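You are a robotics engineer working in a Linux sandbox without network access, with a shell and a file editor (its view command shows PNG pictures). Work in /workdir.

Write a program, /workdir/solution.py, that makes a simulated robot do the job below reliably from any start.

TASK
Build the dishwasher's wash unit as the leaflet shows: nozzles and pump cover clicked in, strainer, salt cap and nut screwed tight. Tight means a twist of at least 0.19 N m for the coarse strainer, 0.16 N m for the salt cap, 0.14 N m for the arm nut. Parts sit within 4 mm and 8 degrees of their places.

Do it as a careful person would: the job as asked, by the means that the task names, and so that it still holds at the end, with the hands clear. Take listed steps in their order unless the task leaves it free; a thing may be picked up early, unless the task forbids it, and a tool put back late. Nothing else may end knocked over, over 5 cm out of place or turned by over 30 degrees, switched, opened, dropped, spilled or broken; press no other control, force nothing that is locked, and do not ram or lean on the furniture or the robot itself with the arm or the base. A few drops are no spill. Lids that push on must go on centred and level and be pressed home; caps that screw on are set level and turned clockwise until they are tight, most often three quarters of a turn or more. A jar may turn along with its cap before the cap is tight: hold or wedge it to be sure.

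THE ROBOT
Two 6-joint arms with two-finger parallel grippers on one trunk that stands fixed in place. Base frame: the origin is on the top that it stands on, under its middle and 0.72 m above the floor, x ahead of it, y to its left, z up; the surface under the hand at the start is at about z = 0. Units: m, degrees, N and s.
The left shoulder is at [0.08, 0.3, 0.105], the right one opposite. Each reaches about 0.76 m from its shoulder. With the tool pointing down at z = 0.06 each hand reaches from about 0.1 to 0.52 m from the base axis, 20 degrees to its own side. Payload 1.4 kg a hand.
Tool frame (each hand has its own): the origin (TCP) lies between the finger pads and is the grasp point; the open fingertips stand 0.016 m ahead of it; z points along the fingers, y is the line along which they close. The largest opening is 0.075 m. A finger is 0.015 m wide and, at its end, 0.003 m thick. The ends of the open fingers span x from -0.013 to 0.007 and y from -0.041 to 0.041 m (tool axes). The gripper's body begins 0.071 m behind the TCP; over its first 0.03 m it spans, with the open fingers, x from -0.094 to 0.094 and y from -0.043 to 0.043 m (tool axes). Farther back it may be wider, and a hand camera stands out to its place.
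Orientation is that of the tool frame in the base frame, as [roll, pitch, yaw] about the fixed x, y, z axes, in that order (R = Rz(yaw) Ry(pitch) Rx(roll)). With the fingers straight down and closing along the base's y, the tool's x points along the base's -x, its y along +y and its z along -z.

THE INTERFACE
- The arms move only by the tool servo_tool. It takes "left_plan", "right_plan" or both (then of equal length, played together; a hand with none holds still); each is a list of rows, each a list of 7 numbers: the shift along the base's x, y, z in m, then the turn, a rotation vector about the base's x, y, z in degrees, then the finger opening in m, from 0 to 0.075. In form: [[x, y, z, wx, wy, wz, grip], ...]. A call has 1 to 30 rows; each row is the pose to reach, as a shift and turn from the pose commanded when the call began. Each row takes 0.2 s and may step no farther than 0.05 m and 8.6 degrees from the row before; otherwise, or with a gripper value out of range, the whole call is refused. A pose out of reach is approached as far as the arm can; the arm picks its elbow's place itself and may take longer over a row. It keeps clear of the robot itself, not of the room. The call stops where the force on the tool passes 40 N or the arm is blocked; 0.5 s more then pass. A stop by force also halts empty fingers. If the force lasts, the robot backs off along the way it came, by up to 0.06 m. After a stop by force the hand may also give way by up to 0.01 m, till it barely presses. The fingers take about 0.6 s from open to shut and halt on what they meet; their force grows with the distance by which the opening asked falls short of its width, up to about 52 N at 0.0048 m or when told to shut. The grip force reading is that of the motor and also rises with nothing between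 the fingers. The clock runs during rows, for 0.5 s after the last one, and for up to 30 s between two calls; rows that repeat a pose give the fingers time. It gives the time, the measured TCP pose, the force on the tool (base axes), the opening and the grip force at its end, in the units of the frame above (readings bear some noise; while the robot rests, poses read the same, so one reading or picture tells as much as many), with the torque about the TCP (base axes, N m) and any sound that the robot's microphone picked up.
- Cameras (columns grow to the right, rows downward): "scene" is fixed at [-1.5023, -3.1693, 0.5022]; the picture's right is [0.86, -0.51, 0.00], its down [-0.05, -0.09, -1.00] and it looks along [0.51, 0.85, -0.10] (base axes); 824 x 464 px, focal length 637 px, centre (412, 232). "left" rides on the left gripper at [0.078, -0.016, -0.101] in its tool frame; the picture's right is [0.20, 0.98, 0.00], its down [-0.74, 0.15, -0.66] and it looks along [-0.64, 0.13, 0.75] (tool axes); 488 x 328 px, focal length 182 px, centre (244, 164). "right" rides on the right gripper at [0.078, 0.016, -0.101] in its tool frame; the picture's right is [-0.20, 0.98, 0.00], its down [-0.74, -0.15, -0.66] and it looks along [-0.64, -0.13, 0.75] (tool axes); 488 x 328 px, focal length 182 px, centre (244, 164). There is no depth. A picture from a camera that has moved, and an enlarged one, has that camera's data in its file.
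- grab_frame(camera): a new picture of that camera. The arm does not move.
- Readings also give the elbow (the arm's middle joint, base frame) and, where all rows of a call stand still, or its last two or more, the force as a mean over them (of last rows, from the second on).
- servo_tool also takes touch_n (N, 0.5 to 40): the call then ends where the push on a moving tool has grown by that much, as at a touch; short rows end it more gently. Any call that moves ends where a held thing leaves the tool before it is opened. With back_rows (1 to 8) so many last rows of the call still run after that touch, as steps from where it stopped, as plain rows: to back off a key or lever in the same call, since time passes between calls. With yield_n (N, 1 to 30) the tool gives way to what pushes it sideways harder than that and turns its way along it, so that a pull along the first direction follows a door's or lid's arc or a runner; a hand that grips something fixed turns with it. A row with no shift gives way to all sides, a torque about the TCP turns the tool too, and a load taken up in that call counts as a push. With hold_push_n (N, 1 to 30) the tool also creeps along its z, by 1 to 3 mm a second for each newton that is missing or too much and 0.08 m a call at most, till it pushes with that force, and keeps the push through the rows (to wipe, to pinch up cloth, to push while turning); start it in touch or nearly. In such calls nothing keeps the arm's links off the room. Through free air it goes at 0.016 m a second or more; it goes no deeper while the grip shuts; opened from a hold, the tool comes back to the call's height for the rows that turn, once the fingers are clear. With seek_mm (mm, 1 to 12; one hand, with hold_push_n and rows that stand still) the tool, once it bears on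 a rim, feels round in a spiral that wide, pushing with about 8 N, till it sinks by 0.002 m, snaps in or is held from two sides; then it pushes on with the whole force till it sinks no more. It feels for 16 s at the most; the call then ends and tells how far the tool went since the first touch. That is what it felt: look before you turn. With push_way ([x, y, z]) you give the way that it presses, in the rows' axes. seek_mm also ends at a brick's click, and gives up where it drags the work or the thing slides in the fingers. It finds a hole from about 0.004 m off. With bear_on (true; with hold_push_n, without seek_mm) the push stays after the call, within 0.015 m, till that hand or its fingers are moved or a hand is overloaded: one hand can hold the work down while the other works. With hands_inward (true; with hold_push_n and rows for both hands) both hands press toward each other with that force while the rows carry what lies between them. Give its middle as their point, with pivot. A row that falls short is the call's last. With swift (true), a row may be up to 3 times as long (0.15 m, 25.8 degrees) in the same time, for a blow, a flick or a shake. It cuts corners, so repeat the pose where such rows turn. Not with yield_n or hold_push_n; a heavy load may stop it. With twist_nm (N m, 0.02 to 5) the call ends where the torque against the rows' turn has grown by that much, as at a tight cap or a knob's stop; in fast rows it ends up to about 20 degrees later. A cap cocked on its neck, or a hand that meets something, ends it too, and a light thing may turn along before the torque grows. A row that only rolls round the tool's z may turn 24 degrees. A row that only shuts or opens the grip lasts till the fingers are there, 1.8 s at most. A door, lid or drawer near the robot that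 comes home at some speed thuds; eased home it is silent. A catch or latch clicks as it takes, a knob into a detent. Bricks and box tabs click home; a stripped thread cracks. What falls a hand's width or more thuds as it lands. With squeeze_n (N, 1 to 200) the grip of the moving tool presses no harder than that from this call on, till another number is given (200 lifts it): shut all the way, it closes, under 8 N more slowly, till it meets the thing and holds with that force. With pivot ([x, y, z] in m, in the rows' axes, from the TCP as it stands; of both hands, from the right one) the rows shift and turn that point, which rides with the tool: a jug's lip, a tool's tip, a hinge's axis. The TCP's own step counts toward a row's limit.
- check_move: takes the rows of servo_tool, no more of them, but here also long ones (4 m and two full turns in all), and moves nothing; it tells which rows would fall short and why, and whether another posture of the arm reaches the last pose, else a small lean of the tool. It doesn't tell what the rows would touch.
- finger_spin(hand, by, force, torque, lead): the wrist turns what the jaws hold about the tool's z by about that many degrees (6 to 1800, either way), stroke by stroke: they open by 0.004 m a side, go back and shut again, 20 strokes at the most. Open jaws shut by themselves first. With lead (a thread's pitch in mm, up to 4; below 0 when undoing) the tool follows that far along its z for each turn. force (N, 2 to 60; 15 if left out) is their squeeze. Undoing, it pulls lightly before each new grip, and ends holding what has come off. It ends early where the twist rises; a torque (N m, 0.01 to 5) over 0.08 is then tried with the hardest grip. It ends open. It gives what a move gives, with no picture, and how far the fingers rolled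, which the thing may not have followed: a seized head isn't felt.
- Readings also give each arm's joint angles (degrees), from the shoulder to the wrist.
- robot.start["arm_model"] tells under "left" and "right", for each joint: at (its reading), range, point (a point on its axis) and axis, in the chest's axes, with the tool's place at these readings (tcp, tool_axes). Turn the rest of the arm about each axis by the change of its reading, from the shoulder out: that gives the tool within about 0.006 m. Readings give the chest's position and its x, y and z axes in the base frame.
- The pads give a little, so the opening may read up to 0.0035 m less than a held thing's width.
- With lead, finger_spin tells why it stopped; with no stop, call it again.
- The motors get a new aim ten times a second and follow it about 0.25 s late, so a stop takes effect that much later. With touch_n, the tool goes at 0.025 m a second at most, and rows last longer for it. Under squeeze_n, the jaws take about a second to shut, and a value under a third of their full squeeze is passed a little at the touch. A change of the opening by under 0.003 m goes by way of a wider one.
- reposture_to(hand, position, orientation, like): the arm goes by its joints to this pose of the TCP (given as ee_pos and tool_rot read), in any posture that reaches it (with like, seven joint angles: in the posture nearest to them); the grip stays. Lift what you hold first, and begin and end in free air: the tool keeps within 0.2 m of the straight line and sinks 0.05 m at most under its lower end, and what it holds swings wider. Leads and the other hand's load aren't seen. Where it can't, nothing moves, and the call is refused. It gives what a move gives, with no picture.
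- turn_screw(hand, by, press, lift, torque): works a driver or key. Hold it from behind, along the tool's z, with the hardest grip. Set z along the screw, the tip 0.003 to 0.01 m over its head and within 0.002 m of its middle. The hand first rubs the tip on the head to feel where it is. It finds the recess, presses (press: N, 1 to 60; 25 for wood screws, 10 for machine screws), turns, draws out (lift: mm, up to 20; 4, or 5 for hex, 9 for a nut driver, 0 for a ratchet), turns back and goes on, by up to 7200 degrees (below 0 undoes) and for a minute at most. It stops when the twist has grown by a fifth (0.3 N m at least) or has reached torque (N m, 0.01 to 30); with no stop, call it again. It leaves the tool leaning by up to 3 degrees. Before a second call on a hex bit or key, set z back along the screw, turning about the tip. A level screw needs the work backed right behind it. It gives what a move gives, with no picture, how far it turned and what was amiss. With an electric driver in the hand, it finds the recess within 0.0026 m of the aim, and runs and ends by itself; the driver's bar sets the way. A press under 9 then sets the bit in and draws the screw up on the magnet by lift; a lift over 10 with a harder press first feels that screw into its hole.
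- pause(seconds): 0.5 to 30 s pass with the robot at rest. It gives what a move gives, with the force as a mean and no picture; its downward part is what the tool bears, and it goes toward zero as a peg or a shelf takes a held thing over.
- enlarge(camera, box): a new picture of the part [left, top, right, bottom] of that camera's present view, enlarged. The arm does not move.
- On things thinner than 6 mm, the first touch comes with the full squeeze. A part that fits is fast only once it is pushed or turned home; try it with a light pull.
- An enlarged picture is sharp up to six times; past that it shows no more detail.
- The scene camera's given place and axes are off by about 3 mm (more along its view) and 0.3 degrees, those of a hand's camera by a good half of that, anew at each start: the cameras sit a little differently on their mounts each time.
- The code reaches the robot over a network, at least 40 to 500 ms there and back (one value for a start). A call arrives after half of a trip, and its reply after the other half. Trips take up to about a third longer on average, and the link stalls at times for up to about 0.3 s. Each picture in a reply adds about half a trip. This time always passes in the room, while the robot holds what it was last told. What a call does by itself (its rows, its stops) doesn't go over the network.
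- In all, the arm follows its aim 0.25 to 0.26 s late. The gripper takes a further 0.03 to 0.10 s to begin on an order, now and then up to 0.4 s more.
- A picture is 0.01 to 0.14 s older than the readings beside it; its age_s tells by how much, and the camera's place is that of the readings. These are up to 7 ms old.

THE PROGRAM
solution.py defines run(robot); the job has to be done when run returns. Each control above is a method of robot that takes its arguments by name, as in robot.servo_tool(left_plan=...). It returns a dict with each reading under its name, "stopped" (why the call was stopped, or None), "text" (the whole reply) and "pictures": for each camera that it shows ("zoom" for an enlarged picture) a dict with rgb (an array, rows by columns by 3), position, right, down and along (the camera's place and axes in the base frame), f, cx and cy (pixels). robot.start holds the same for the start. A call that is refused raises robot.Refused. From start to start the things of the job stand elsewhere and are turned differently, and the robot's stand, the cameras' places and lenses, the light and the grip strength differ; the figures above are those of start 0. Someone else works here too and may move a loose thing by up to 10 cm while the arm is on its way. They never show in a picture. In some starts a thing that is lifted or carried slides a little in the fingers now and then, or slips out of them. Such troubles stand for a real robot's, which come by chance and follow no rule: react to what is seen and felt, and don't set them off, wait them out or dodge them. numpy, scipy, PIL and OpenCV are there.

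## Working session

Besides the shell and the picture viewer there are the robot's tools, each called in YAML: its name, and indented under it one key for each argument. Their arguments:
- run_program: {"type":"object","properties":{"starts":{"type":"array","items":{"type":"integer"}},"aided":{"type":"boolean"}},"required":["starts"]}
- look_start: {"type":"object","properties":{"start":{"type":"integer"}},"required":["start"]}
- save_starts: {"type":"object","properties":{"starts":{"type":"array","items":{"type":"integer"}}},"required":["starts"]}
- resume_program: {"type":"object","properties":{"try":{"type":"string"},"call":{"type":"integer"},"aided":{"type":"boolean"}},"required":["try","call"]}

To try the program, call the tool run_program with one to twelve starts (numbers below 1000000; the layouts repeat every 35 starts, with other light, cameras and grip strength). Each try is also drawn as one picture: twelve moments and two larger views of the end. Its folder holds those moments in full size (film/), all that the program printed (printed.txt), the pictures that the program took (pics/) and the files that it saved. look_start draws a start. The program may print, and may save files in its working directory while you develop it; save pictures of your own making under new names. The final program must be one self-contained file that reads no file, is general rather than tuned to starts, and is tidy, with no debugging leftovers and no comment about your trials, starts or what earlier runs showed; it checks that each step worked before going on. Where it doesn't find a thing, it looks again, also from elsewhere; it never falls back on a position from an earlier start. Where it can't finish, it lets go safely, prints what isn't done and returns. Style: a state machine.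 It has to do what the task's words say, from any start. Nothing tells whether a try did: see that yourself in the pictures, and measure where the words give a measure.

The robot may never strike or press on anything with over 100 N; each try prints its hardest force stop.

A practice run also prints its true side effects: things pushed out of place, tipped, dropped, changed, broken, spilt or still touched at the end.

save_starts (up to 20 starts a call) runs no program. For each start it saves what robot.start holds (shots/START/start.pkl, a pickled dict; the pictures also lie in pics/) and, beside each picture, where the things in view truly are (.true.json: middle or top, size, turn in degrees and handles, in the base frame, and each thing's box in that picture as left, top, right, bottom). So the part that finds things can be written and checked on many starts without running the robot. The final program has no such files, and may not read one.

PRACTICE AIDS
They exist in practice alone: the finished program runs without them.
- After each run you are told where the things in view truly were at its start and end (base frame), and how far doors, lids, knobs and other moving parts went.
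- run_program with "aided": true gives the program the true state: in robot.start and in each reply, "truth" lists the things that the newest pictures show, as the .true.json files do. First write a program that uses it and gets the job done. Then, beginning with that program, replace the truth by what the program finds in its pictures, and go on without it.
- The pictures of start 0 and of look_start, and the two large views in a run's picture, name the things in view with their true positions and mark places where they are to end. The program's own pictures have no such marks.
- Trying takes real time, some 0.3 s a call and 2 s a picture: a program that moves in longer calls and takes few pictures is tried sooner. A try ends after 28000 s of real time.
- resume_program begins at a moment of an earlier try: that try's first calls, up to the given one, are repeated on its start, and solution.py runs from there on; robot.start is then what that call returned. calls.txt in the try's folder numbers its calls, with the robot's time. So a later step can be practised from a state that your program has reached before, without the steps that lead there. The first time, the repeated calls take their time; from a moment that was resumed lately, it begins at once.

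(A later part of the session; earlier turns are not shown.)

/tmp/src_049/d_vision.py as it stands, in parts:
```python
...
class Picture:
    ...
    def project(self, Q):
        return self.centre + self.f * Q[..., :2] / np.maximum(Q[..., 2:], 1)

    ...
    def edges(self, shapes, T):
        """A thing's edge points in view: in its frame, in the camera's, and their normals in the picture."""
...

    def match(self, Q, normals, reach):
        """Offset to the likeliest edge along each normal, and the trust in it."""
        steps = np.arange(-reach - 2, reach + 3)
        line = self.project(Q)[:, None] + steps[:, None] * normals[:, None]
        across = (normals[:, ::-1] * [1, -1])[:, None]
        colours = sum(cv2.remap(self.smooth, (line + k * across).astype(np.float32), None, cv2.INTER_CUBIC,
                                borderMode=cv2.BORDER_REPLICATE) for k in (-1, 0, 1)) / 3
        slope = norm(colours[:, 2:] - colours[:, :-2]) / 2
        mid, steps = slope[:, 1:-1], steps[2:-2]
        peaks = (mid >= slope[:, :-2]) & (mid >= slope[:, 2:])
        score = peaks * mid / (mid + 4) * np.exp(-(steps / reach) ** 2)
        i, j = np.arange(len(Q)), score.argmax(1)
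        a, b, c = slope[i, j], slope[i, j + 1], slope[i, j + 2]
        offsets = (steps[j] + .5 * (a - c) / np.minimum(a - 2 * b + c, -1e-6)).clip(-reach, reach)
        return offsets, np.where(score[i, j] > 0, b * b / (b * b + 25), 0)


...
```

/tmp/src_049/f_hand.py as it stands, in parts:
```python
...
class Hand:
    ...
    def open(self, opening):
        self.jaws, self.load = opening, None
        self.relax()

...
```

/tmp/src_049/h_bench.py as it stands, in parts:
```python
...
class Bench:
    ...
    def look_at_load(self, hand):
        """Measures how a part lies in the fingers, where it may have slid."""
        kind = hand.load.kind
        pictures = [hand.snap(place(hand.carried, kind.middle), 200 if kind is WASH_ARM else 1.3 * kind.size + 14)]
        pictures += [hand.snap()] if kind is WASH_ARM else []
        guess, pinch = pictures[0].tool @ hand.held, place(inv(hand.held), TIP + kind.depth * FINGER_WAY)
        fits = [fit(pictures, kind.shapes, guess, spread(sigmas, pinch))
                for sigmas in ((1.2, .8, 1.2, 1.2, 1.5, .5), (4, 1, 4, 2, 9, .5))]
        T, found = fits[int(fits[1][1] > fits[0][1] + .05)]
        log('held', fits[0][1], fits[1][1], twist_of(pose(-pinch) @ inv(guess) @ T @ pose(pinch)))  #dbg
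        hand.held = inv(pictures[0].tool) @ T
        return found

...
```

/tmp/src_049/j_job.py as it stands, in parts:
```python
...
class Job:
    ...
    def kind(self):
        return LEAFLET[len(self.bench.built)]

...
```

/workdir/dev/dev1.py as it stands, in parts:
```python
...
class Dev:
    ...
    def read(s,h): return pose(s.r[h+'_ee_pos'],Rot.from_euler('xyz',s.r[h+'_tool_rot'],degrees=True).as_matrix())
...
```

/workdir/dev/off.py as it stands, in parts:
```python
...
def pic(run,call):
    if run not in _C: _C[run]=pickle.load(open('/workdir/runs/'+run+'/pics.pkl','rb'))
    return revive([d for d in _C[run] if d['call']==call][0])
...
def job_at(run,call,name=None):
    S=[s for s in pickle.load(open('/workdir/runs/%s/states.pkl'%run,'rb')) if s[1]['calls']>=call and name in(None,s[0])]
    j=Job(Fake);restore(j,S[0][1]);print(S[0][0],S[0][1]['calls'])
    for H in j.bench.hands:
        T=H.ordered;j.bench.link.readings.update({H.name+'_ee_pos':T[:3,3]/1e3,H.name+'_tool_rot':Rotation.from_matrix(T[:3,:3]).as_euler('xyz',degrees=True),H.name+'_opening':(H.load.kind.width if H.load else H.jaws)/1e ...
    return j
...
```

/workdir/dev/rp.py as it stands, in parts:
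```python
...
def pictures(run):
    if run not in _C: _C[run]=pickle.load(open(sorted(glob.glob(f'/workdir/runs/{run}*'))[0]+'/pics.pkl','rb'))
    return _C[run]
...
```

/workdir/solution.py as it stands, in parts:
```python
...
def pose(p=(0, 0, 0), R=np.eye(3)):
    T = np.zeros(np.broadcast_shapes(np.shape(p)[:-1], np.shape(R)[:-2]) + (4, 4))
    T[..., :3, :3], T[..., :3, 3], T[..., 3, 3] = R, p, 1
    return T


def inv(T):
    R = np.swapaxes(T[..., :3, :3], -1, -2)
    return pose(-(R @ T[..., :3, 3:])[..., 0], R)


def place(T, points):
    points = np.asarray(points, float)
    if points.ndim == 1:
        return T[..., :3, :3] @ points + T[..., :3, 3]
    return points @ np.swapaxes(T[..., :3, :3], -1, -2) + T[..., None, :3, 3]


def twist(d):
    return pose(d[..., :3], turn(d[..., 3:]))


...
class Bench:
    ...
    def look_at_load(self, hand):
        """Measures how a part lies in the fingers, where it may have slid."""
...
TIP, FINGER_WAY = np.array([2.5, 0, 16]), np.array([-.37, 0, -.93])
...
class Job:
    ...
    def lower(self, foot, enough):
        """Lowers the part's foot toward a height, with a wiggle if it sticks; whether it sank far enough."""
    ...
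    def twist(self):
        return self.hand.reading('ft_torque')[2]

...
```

```bash
cd /workdir && cat runs/04[34689]_start*/log.txt | grep -o "heard:.*" | cut -c1-60 | sort | uniq -c | sort -rn | head; for d in runs/049_start*; do echo -n "$(basename $d | cut -c10-):$(grep -c 'slipped out' $d/log.txt)/$(grep -c 'heard: snap' $d/log.txt)/$(grep -c 'heard:.*pop' $d/log.txt) "; done; echo; cat src/i_grasps.py
```

```text
    508 heard: snap
      3 heard: thud
164:0/9/0 165:0/9/0 168:0/9/0 169:0/9/0 170:0/9/0 171:0/9/0 173:0/9/0 174:0/9/0 175:0/9/0 176:0/9/0 178:0/9/0 180:0/9/0 
# ---------------------------------------------------------------- the choice of grasps

TIP, FINGER_WAY = np.array([2.5, 0, 16]), np.array([-.37, 0, -.93])
STEP = 7.5
HEADINGS = np.arange(0, 360, STEP)
LEANS = np.r_[-180:-60:STEP, -60:60:5., 60:180:STEP]
HOVER, OVER_MOUTH = 30., 13.
REGRASP, TURNING, HOPELESS = 4., 2.5, 60.  # costs


@dataclass
class Plan:
    cost: float
    part: Part
    hand: Hand
    grips: np.ndarray
    onward: np.ndarray  # cost of the rest of the way, by grip
    hole: float
    rest: np.ndarray  # where it is put down to be grasped anew, if it cannot go to its seat at once
    grip: np.ndarray


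def grips(kind, leans=LEANS):
    """Tool poses in a part's frame, by their lean from its axis; it may be grasped from any heading with each."""
    if kind.width < 1.5 * kind.radius:  # held by a knob, the fingers have to clear the flange under it
        leans = leans[(leans >= -60) & (leans < 100)]
    R = rot(1, -leans) @ DOWN
    heights = np.interp(abs(leans), [42, 48, 60, 120], np.broadcast_to(kind.grip_at, 3)[[0, 1, 1, 2]])
    depths = kind.depth * np.interp(abs(leans), [20, 50, 90, 130], [1, .6, 1.1, .6])
    return pose(heights[:, None] * UP - (R @ (TIP + depths[:, None] * FINGER_WAY)[..., None])[..., 0], R)


def arm_grips(offsets):
    return np.concatenate([pose([x, 0, 0]) @ grips(WASH_ARM, LEANS[abs(LEANS) < 50]) for x in offsets])


def spun(T, headings=HEADINGS):
    return T @ pose(R=rot(2, headings))


def flipped(kind, T):
    return T @ about(kind.middle, rot(0, 180))


def sides(kind, T):
    """The poses that a part at T might as well be said to have."""
    if kind is WASH_ARM:
        return spun(T, np.array([0, 180]))
    ends = [T, flipped(kind, T)] if kind.two_ended and abs(T[2, 2]) < .6 else [T]
    return np.concatenate([spun(end, HEADINGS + bearing(end[2, :2])) for end in ends])


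def hovering(T):
    """The pose from which the open hand slides down to T."""
    y = T[..., :3, 1]
    return pose(HOVER * unit(UP - y * y[..., 2:])) @ T


def longest_run(good):
    """The first and last of the longest unbroken range of HEADINGS that are good."""
    count = np.arange(2 * len(good))
    runs = (count - np.maximum.accumulate(np.where(np.tile(good, 2), -1, count))).clip(None, len(good))
    return STEP * (runs.argmax() - runs.max() + 1), STEP * runs.argmax()


def stroke_range(costs):
    return longest_run(costs < costs.min() + 2)


class Planner:
    def __init__(self, bench):
        self.bench = bench

    def working(self, hand, room, kind, poses, above, elevation, balls=None):
        """Cost of the open hand at poses and above them, where its camera should look down steeply enough."""
        balls = hand_balls(hand.name, kind.gape) if balls is None else balls
        costs, steep = np.full(poses.shape[:-2], UNFIT), poses[..., 2, 2] < -.45
        costs[steep] = room.cost(hand.name, poses[steep], balls)
        fair = costs < HOPELESS
        sight = place(above[fair], MOUNT[hand.name][:3, 3]) - place(poses[fair], TIP)
        costs[fair] += room.cost(hand.name, above[fair], balls) + (
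            (angle(sight, UP) + elevation - 90).clip(0) / 12) ** 2
        return costs

    def picking(self, hand, part, T, options):
        """Tool poses and their costs for a part at T, by grip and side."""
        kind, room = part.kind, self.bench.room(hand, part)
        poses, middle = sides(kind, T) @ options[:, None], place(T, kind.middle)
        sunk = np.clip(self.bench.floor(middle) + kind.rise(T[:3, 2]) - middle[2], 0, 3) * (kind is not WASH_ARM)
        grounded = pose(sunk * UP) @ poses
        costs = self.working(hand, room, kind, grounded, hovering(grounded), 30)
        eyes = place(hovering(poses[costs < HOPELESS]), MOUNT[hand.name][:3, 3])
        costs[costs < HOPELESS] += room.screening(eyes, middle, kind.size)
        return poses, costs

    def seating(self, hand, part, seat, options, headings=HEADINGS):
        """Cost of bringing a part home, by grip and heading."""
        kind, room = part.kind, self.bench.room(hand, part)
        placed = spun(pose(UP * kind.drop) @ seat, headings)
        poses = placed @ options[:, None]
        above = pose(UP * (kind.mouth + OVER_MOUTH - kind.home - kind.drop)) @ poses
        costs = self.working(hand, room, kind, poses, above, 35)
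        leans = angle(options[:, :3, 2], -UP)[:, None]
        costs += (leans / 32) ** 2 + (leans / 34) ** 6 if kind in HOLES else (leans / 45) ** 2
        if kind is WASH_ARM:
            yaws = bearing(placed[:, :3, 0]) - bearing(self.bench.calibration.plate()[:, 0])
            costs += self.arm_crowding(yaws) + abs(wrap(yaws, 180)) / 90 + abs(place(options, TIP)[:, :1]) / 10
            costs += sum(self.overhang(yaws, other) / 5 for other in self.bench.loose if other.kind in (WASHER, NUT))
        return costs

    def arm_crowding(self, yaws):
        """Cost of the wash arm on the spindle at these yaws, by its nearness to the robot."""
        balls = load_balls(WASH_ARM, pose(UP * WASH_ARM.home))
        points = place(spun(self.bench.calibration.plate(), yaws), balls[:, :3])
        return tightness(distances(points, blocks(np.eye(4), ROBOT_BLOCKS)).min((1, 2)) - balls[0, 3], 10)

    def overhang(self, yaws, part):
        """Cost of the wash arm on the spindle at these yaws, by how it keeps a hand from a loose part."""
        x, y, _ = place(inv(spun(self.bench.calibration.plate(), yaws)), part.middle).T
        return 10 * (1 - np.hypot((abs(x) - 170).clip(0), y) / 105).clip(0) ** 2

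    def seat_table(self, part, hole, options):
        """Least cost of seating a part, by hand and grip."""
        costs = np.array([self.seating(hand, part, self.bench.seat(part.kind, hole), options)
                          for hand in self.bench.hands])
        if part.kind.torque:
            return np.apply_along_axis(lambda row: row.min() + 90 / (20 + np.ptp(stroke_range(row))), 2, costs)
        return costs.min(2)

    def rest_table(self, part, T, options):
        return np.array([self.picking(hand, part, T, options)[1].min(1) for hand in self.bench.hands])

    def spots(self, part, hands, count):
        """Free and level places that these hands reach well."""
        grid, rows = MAP[::4, ::4].reshape(-1, 3), self.bench.obstacles((part,))
        apart, flat = sideways(grid, rows) - part.kind.size / 2, rows[:, 7] < 10
        clear = apart[:, ~flat].min(1)
        level = ((apart[:, flat] > 10) | (apart[:, flat] < -10 - part.kind.size)).all(1)
        radii = np.array([norm(grid - BASE[hand.name]) for hand in hands])
        costs = (((radii - 320).clip(0) / 100) ** 2 + ((240 - radii).clip(0) / 50) ** 2).sum(0)
        costs += 3 * (1 - clear / 90).clip(0) ** 2
        costs[~level | (clear < 15) | (self.bench.room(hands[0]).outside(grid) > -50)] = UNFIT
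        chosen = []
        while len(chosen) < count and costs.min() < UNFIT:
            spot = grid[costs.argmin()]
            chosen.append(spot + UP * self.bench.floor(spot))
            costs[norm(grid - spot) < 60] = UNFIT
        return chosen

    def plan(self, kind):
        """The cheapest start toward the next seat for a part of this kind."""
        hands = self.bench.hands
        options = arm_grips((0, 18, -18)) if kind is WASH_ARM else grips(kind)
        parts, holes = [part for part in self.bench.loose if part.kind is kind], self.bench.free_holes(kind)
        for part in list(parts):
            begun = self.bench.hole_under(kind, part.pose)
            parts, holes = (parts, holes) if begun is None else ([part], [begun])
        tables = [(self.rest_table(part, part.pose, options), part) for part in parts]
        here, part = min(tables, key=lambda entry: entry[0].min())
        tables = [(self.seat_table(part, hole, options), hole) for hole in holes]
        seat, hole = min(tables, key=lambda entry: min((here + entry[0]).min(), entry[0].min() + REGRASP + 2))
        first, last = (hands[table.min(1).argmin()] for table in (here, seat))
        rests, tables, onward, via = [], [], seat, seat[None]
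        for extra in self.rests(part, first, last) if kind is not WASH_ARM else ():
            if (here + onward).min() < here.min() + seat.min() + REGRASP * (1 + bool(rests)) + 1 + 2 * bool(rests):
                break
            extra = [T for T in extra if norm((T - part.pose)[:3, 3]) > 30 or angle(T[:3, 2], part.pose[:3, 2]) > 25]
            rests += extra
            tables += [self.rest_table(part, T, options) for T in extra]
            for _ in range(3 * bool(rests)):
                via = np.array([seat] + [table + (table + onward).min() + REGRASP for table in tables])
                onward = via.min(0)
        way, hand, grip = np.unravel_index((here + via).argmin(), via.shape)
        rest = rests[way - 1] if way else None
        return Plan((here + via).min(), part, hands[hand], options, via[way, hand], hole, rest, options[grip])

    def rests(self, part, first, last):
        """Poses to put a part down in: upright between the hands; near the first one, also lying; as it lies now."""
        yield [pose(spot) for spot in self.spots(part, [first, last], 4)]
        spots, kind, tilt = self.spots(part, [first], 2), part.kind, angle(part.pose[:3, 2], UP)

        def lying(tilt, step):
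            return [pose(spot + UP * kind.rise(R[:, 2]), R) @ pose(-kind.middle) for spot in spots
                    for R in rot(2, bearing(spot - BASE[first.name]) + np.arange(0, 360, step)) @ rot(1, tilt)]

        yield [pose(spot) for spot in spots + self.spots(part, [last], 2)] + lying(kind.lies, 45)
        if tilt > kind.lies + 15:
            yield lying(tilt, 45 if tilt < 165 else 360)

    def any_rest(self, hand):
        """The pose in which a hand can best put down what it holds."""
        part, grip = hand.load, inv(hand.held)[None]
        groups = self.rests(part, hand, hand) if part.kind is not WASH_ARM else ()
        rests = [part.pose] + [T for group in groups for T in group]
        return min(rests, key=lambda T: self.picking(hand, part, T, grip)[1].min() + 3 * (T[2, 2] < .9))

    def free_yaws(self):
        """The yaws to which the wash arm can be spun without meeting the robot."""
        yaws = self.bench.arm_yaw + np.arange(-180, 181, STEP)
        costs, middle = self.arm_crowding(yaws), len(yaws) // 2
        free = costs < max(.5, costs[middle] + .01)
        return yaws[middle - free[middle::-1].cumprod().sum() + 1:middle + free[middle:].cumprod().sum()]

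    def hole_costs(self, hand, kind, yaws):
        """Cost of bringing a hand to each free hole for a nozzle, by the wash arm's yaw."""
        bench, options = self.bench, grips(kind, np.arange(-10, 41, 12.5))
        holes = pose([(hole, 0, kind.mouth + OVER_MOUTH) for hole in bench.free_holes(kind)])
        poses = spun((spun(bench.calibration.plate(), yaws)[:, None] @ holes)[:, :, None], HEADINGS[::4])
        poses = poses[:, :, None] @ options[:, None]
        costs = bench.room(hand, WASH_ARM, *HOLES).cost(hand.name, poses, hand_balls(hand.name, kind.gape))
        return (2 * costs + (angle(poses[..., :3, 2], -UP) / 30) ** 2).min((2, 3)).clip(None, REGRASP + 3)

    def better_yaw(self, plan):
        """A yaw of the fitted wash arm that makes a part much easier to fetch and to seat, or None."""
        kind, yaws = plan.part.kind, self.free_yaws()
        if self.bench.hole_under(kind, plan.part.pose) is not None:
            return None
        turns = abs(yaws - self.bench.arm_yaw)
        costs = self.overhang(yaws, plan.part)[:, None]
        if kind in HOLES:
            costs = costs + self.hole_costs(plan.hand, kind, yaws)
        others = sum(self.overhang(yaws, part) for part in self.bench.loose) / 5
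        best = (costs.mean(1) + others + turns / 180).argmin()
        return yaws[best] if costs[best].min() + TURNING < costs[turns.argmin()].min() else None

    def turning(self, yaw):
        """The hand and tool poses that spin the wash arm toward a yaw, as far as one grasp can."""
        bench, choices = self.bench, []
        yaws = np.linspace(bench.arm_yaw, yaw, int(abs(yaw - bench.arm_yaw) / STEP) + 2)
        options = arm_grips((0, 67, -67, 105, -105, 143, -143))
        options = np.concatenate(spun(pose(UP * (WASH_ARM.home + 2)), np.array([0, 180]))[:, None] @ options)
        poses = spun(bench.calibration.plate(), yaws) @ options[:, None]
        for hand in bench.hands:
            costs = self.working(hand, bench.room(hand, WASH_ARM, *HOLES), WASH_ARM, poses, hovering(poses), 30)
            totals = np.maximum.accumulate(costs, 1) + abs(yaws - yaw) / 20 + TURNING * (yaws != yaw)
            totals = totals[:, 1:] + ((angle(options[:, :3, 2], -UP) / 45) ** 2)[:, None]
            grip, end = np.unravel_index(totals.argmin(), totals.shape)
            choices.append((totals.min(), hand, poses[grip, :end + 2]))
        return min(choices, key=lambda choice: choice[0])

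    def screwing(self, part):
        """The hand, grip and range of headings for the longest strokes on a part that sits on its thread."""
        options, choices = grips(part.kind, LEANS[abs(LEANS) < 50]), []
        for hand in self.bench.hands:
            poses = spun(pose(part.pose[:3, 3])) @ options[:, None]
            low = pose(UP * (part.kind.home - part.pose[2, 3])) @ poses
            costs = self.working(hand, self.bench.room(hand, part), part.kind, low, pose(UP * 5) @ poses, 0)
            for grip, row in zip(options, costs):
                last, first = stroke_range(row)
                spare = max(0, first - last - 165) / 2
                cost = row.min() + 400 / (5 + min(first - last, 165)) + (angle(grip[:3, 2], -UP) / 25) ** 2
                choices.append((cost, hand, grip, first - spare, last + spare))
        return min(choices, key=lambda choice: choice[0])
```

```bash
cd /workdir && export OMP_NUM_THREADS=1; python - <<'E'
exec(open('/workdir/dev/ed.py').read())
import inspect
print(open('/workdir/dev/ed.py').read())
E
python - <<'E'
def sub(f,a,b):
    s=open(f).read();assert s.count(a)==1,(f,a);open(f,'w').write(s.replace(a,b))
sub('src/d_vision.py','''    def match(self, Q, normals, reach):''','''    def edge_length(self, shapes, T):
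        """How much of the picture a thing's edges run through; those that fall together count once."""
        return 1 + len(set(map(tuple, self.project(self.edges(shapes, T)[1]) // 4)))

    def match(self, Q, normals, reach):''')
sub('src/h_bench.py','''        T, found = fits[int(fits[1][1] > fits[0][1] + .05)]
''','''        still, slid = (pictures[0].edge_length(kind.shapes, T) for T, _ in fits)  # a rim seen edge-on fits too easily
        T, found = fits[int(fits[1][1] * min(1, slid / still) ** .5 > fits[0][1] + .05)]
''')
E
cat dev/sim.py | head -40; dev/final.sh
```

```text
def sub(f,a,b):
    f='/workdir/src/'+f;s=open(f).read();assert s.count(a)>=1,(f,a);open(f,'w').write(s.replace(a,b,1))
def cut(f,a,b,new):
    "replace from marker a up to (not including) marker b"
    f='/workdir/src/'+f;s=open(f).read();i=s.index(a);j=s.index(b,i+1) if b else len(s);open(f,'w').write(s[:i]+new+s[j:])

exec(open('/workdir/dev/off.py').read());import time
cv2.setNumThreads(1)
def bench_of(n):
    b=Bench(Fake);tr={t[0]:t for t in LAY[n]};P=lambda t:pose([t[1][0]*1e3,t[1][1]*1e3,0],rot(2,t[2]))
    b.calibration.put_plate(P(tr['sump plate']),(1,1,1));A=P(tr['wash arm'])
    NB=P(tr['nozzle board']) if 'nozzle board' in tr else P(tr['bearing ring'])@pose([45,-20,0])
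    B=[blocks(A,ARM_REST_BLOCKS),blocks(NB,NOZZLE_BOARD_BLOCKS)]+([blocks(P(tr['sump board']),SUMP_BOARD_BLOCKS)] if 'sump board' in tr else [])
    b.boards=np.vstack(B);L=tr.get('wash unit leaflet');b.backdrop=blocks(P(L)@pose(R=rot(2,90))@pose([-96,0,0]) if L else pose(A[:3,3]+[70,0,0]),LEAFLET_BLOCKS)
    for name,c,yaw,tilt in LAY[n]:
        if name in KN:
            k=KN[name];c=np.array(c)*1e3;a=yaw-90
            if 2<tilt<40:
                d=rot(2,HEADINGS)@[20,0,0];f=np.array([b.floor(c+x) for x in d]);a=bearing(-(d*f[:,None]).sum(0))
            T=pose(c,rot(2,a)@rot(1,tilt) if k is not WASH_ARM else rot(2,yaw))@pose(-k.middle);p=Part(k,T,1,c+UP*300)
            if k is not WASH_ARM and not 2<tilt<80: b.ground(p)
            b.loose.append(p)
    b.widen_patch();return b
def play(n,verbose=False):
    b=bench_of(n);pl=Planner(b);o=[];t0=time.time()
    for k in LEAFLET:
        if not any(p.kind is k for p in b.loose): continue
        s=k.name.split()[1][:4] if k not in HOLES else k.name[:2];txt=''
        for it in range(6):
            p=pl.plan(k)
            if (WASH_ARM,0) in b.built and 'turn' not in txt and p.cost>4:
                y=pl.better_yaw(p)
                if y is not None:
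                    txt+=' turn%+d'%(y-b.arm_yaw)
                    for _ in range(4):
                        c,h,poses=pl.turning(y);b.arm_yaw+=sum(wrap(np.diff(bearing(poses[:,:3,1]))));txt+='(%s%.0f)'%(h.name[0],c)
                        if abs(y-b.arm_yaw)<2: break
                    continue
            txt+=' %s%+.0f:%.0f'%(p.hand.name[0].upper(),lean(p.grip),p.cost)
            if p.rest is None: break
            p.part.pose=p.rest
            if p.rest[2,2]<.5: p.part.pose=pose(p.part.middle*[1,1,0]+UP*(k.radius+b.floor(p.part.middle)),rot(2,bearing(p.rest[:3,2]))@rot(1,90))@pose(-k.middle)
        if k is WASH_ARM: b.arm_yaw=HEADINGS[pl.seating(p.hand,p.part,b.seat(k),p.grip[None])[0].argmin()];txt+=' y%d'%wrap(b.arm_yaw,180)
        if k.torque:
            p.part.pose=pose(UP*k.pitch*k.turns)@b.seat(k);c,h,g,f,l=pl.screwing(p.part)
            if c>5.5: txt+=' s%s%+.0f/%.0f:%.0f'%(h.name[0],lean(g),f-l,c)
2498 solution.py
```

```bash
cd /workdir && export OMP_NUM_THREADS=1; python -m pyflakes --version; grep -nE "\b(log|watch|keep|strained|truth|entered|resumed|open|pickle)\(|dbg|_tb|print\(" solution.py | grep -v "np.log" | cut -c1-140; python - <<'E'
import dis,builtins,types,re
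src=open('solution.py').read();g={};code=compile(src,'s','exec');exec(code,g)
def walk(c):
    for i in dis.get_instructions(c):
        if i.opname=='LOAD_GLOBAL' and i.argval not in g and not hasattr(builtins,i.argval): print('undefined',i.argval,c.co_name)
    for k in c.co_consts:
        if isinstance(k,types.CodeType): walk(k)
walk(code)
names=re.findall(r'def (\w+)',src)+[n for n in g if n.isupper()]
st=[s.name.lower() for s in g['State']]
print('used once:',[n for n in names if len(re.findall(r'\b'+n+r'\b',src))<2 and n not in st])
E
cat > /tmp/t.py <<'E'
exec(open('dev/off.py').read())
j=job_at('049_start169',335,'CARRY');h=j.hand;p=pic('049_start169',335);h.snap=lambda *a:p
pinch=place(inv(h.held),TIP+10*FINGER_WAY);h.held=h.held@pose(pinch)@inv(twist(np.array([2.4,.5,1.4,-.6,7.6,0])))@pose(-pinch)
print(j.bench.look_at_load(h));p=pic('049_start169',341);print(j.bench.look_at_load(h));p.free[:]=False;print(j.bench.look_at_load(h))
E
python /tmp/t.py; rm -rf /tmp/src_050; cp -r src /tmp/src_050; cp solution.py /tmp/final_050.py
```

```text
950:    def open(self, opening):
2030:        print(f"Not done: {', '.join(undone)} ({self.trouble})." if undone else 'The wash unit is built.')
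2159:            hand.open(kind.gape)
2206:        self.hand.open(kind.gape)
2417:                hand.open(kind.gape)
2480:            hand.open(min(hand.opening + 20, FULL_OPENING))
used once: []
CARRY 335
held 0.72 0.80 [-0.4  0.3  0.2 -0.2  0.   0. ]
0.72473675
held 0.74 0.81 [ 0.3  0.  -0.  -0.   0.1 -0. ]
0.74478716
held 0.00 0.00 [-0.  0.  0.  0.  0.  0.]
0.0
python3.13: No module named pyflakes
```

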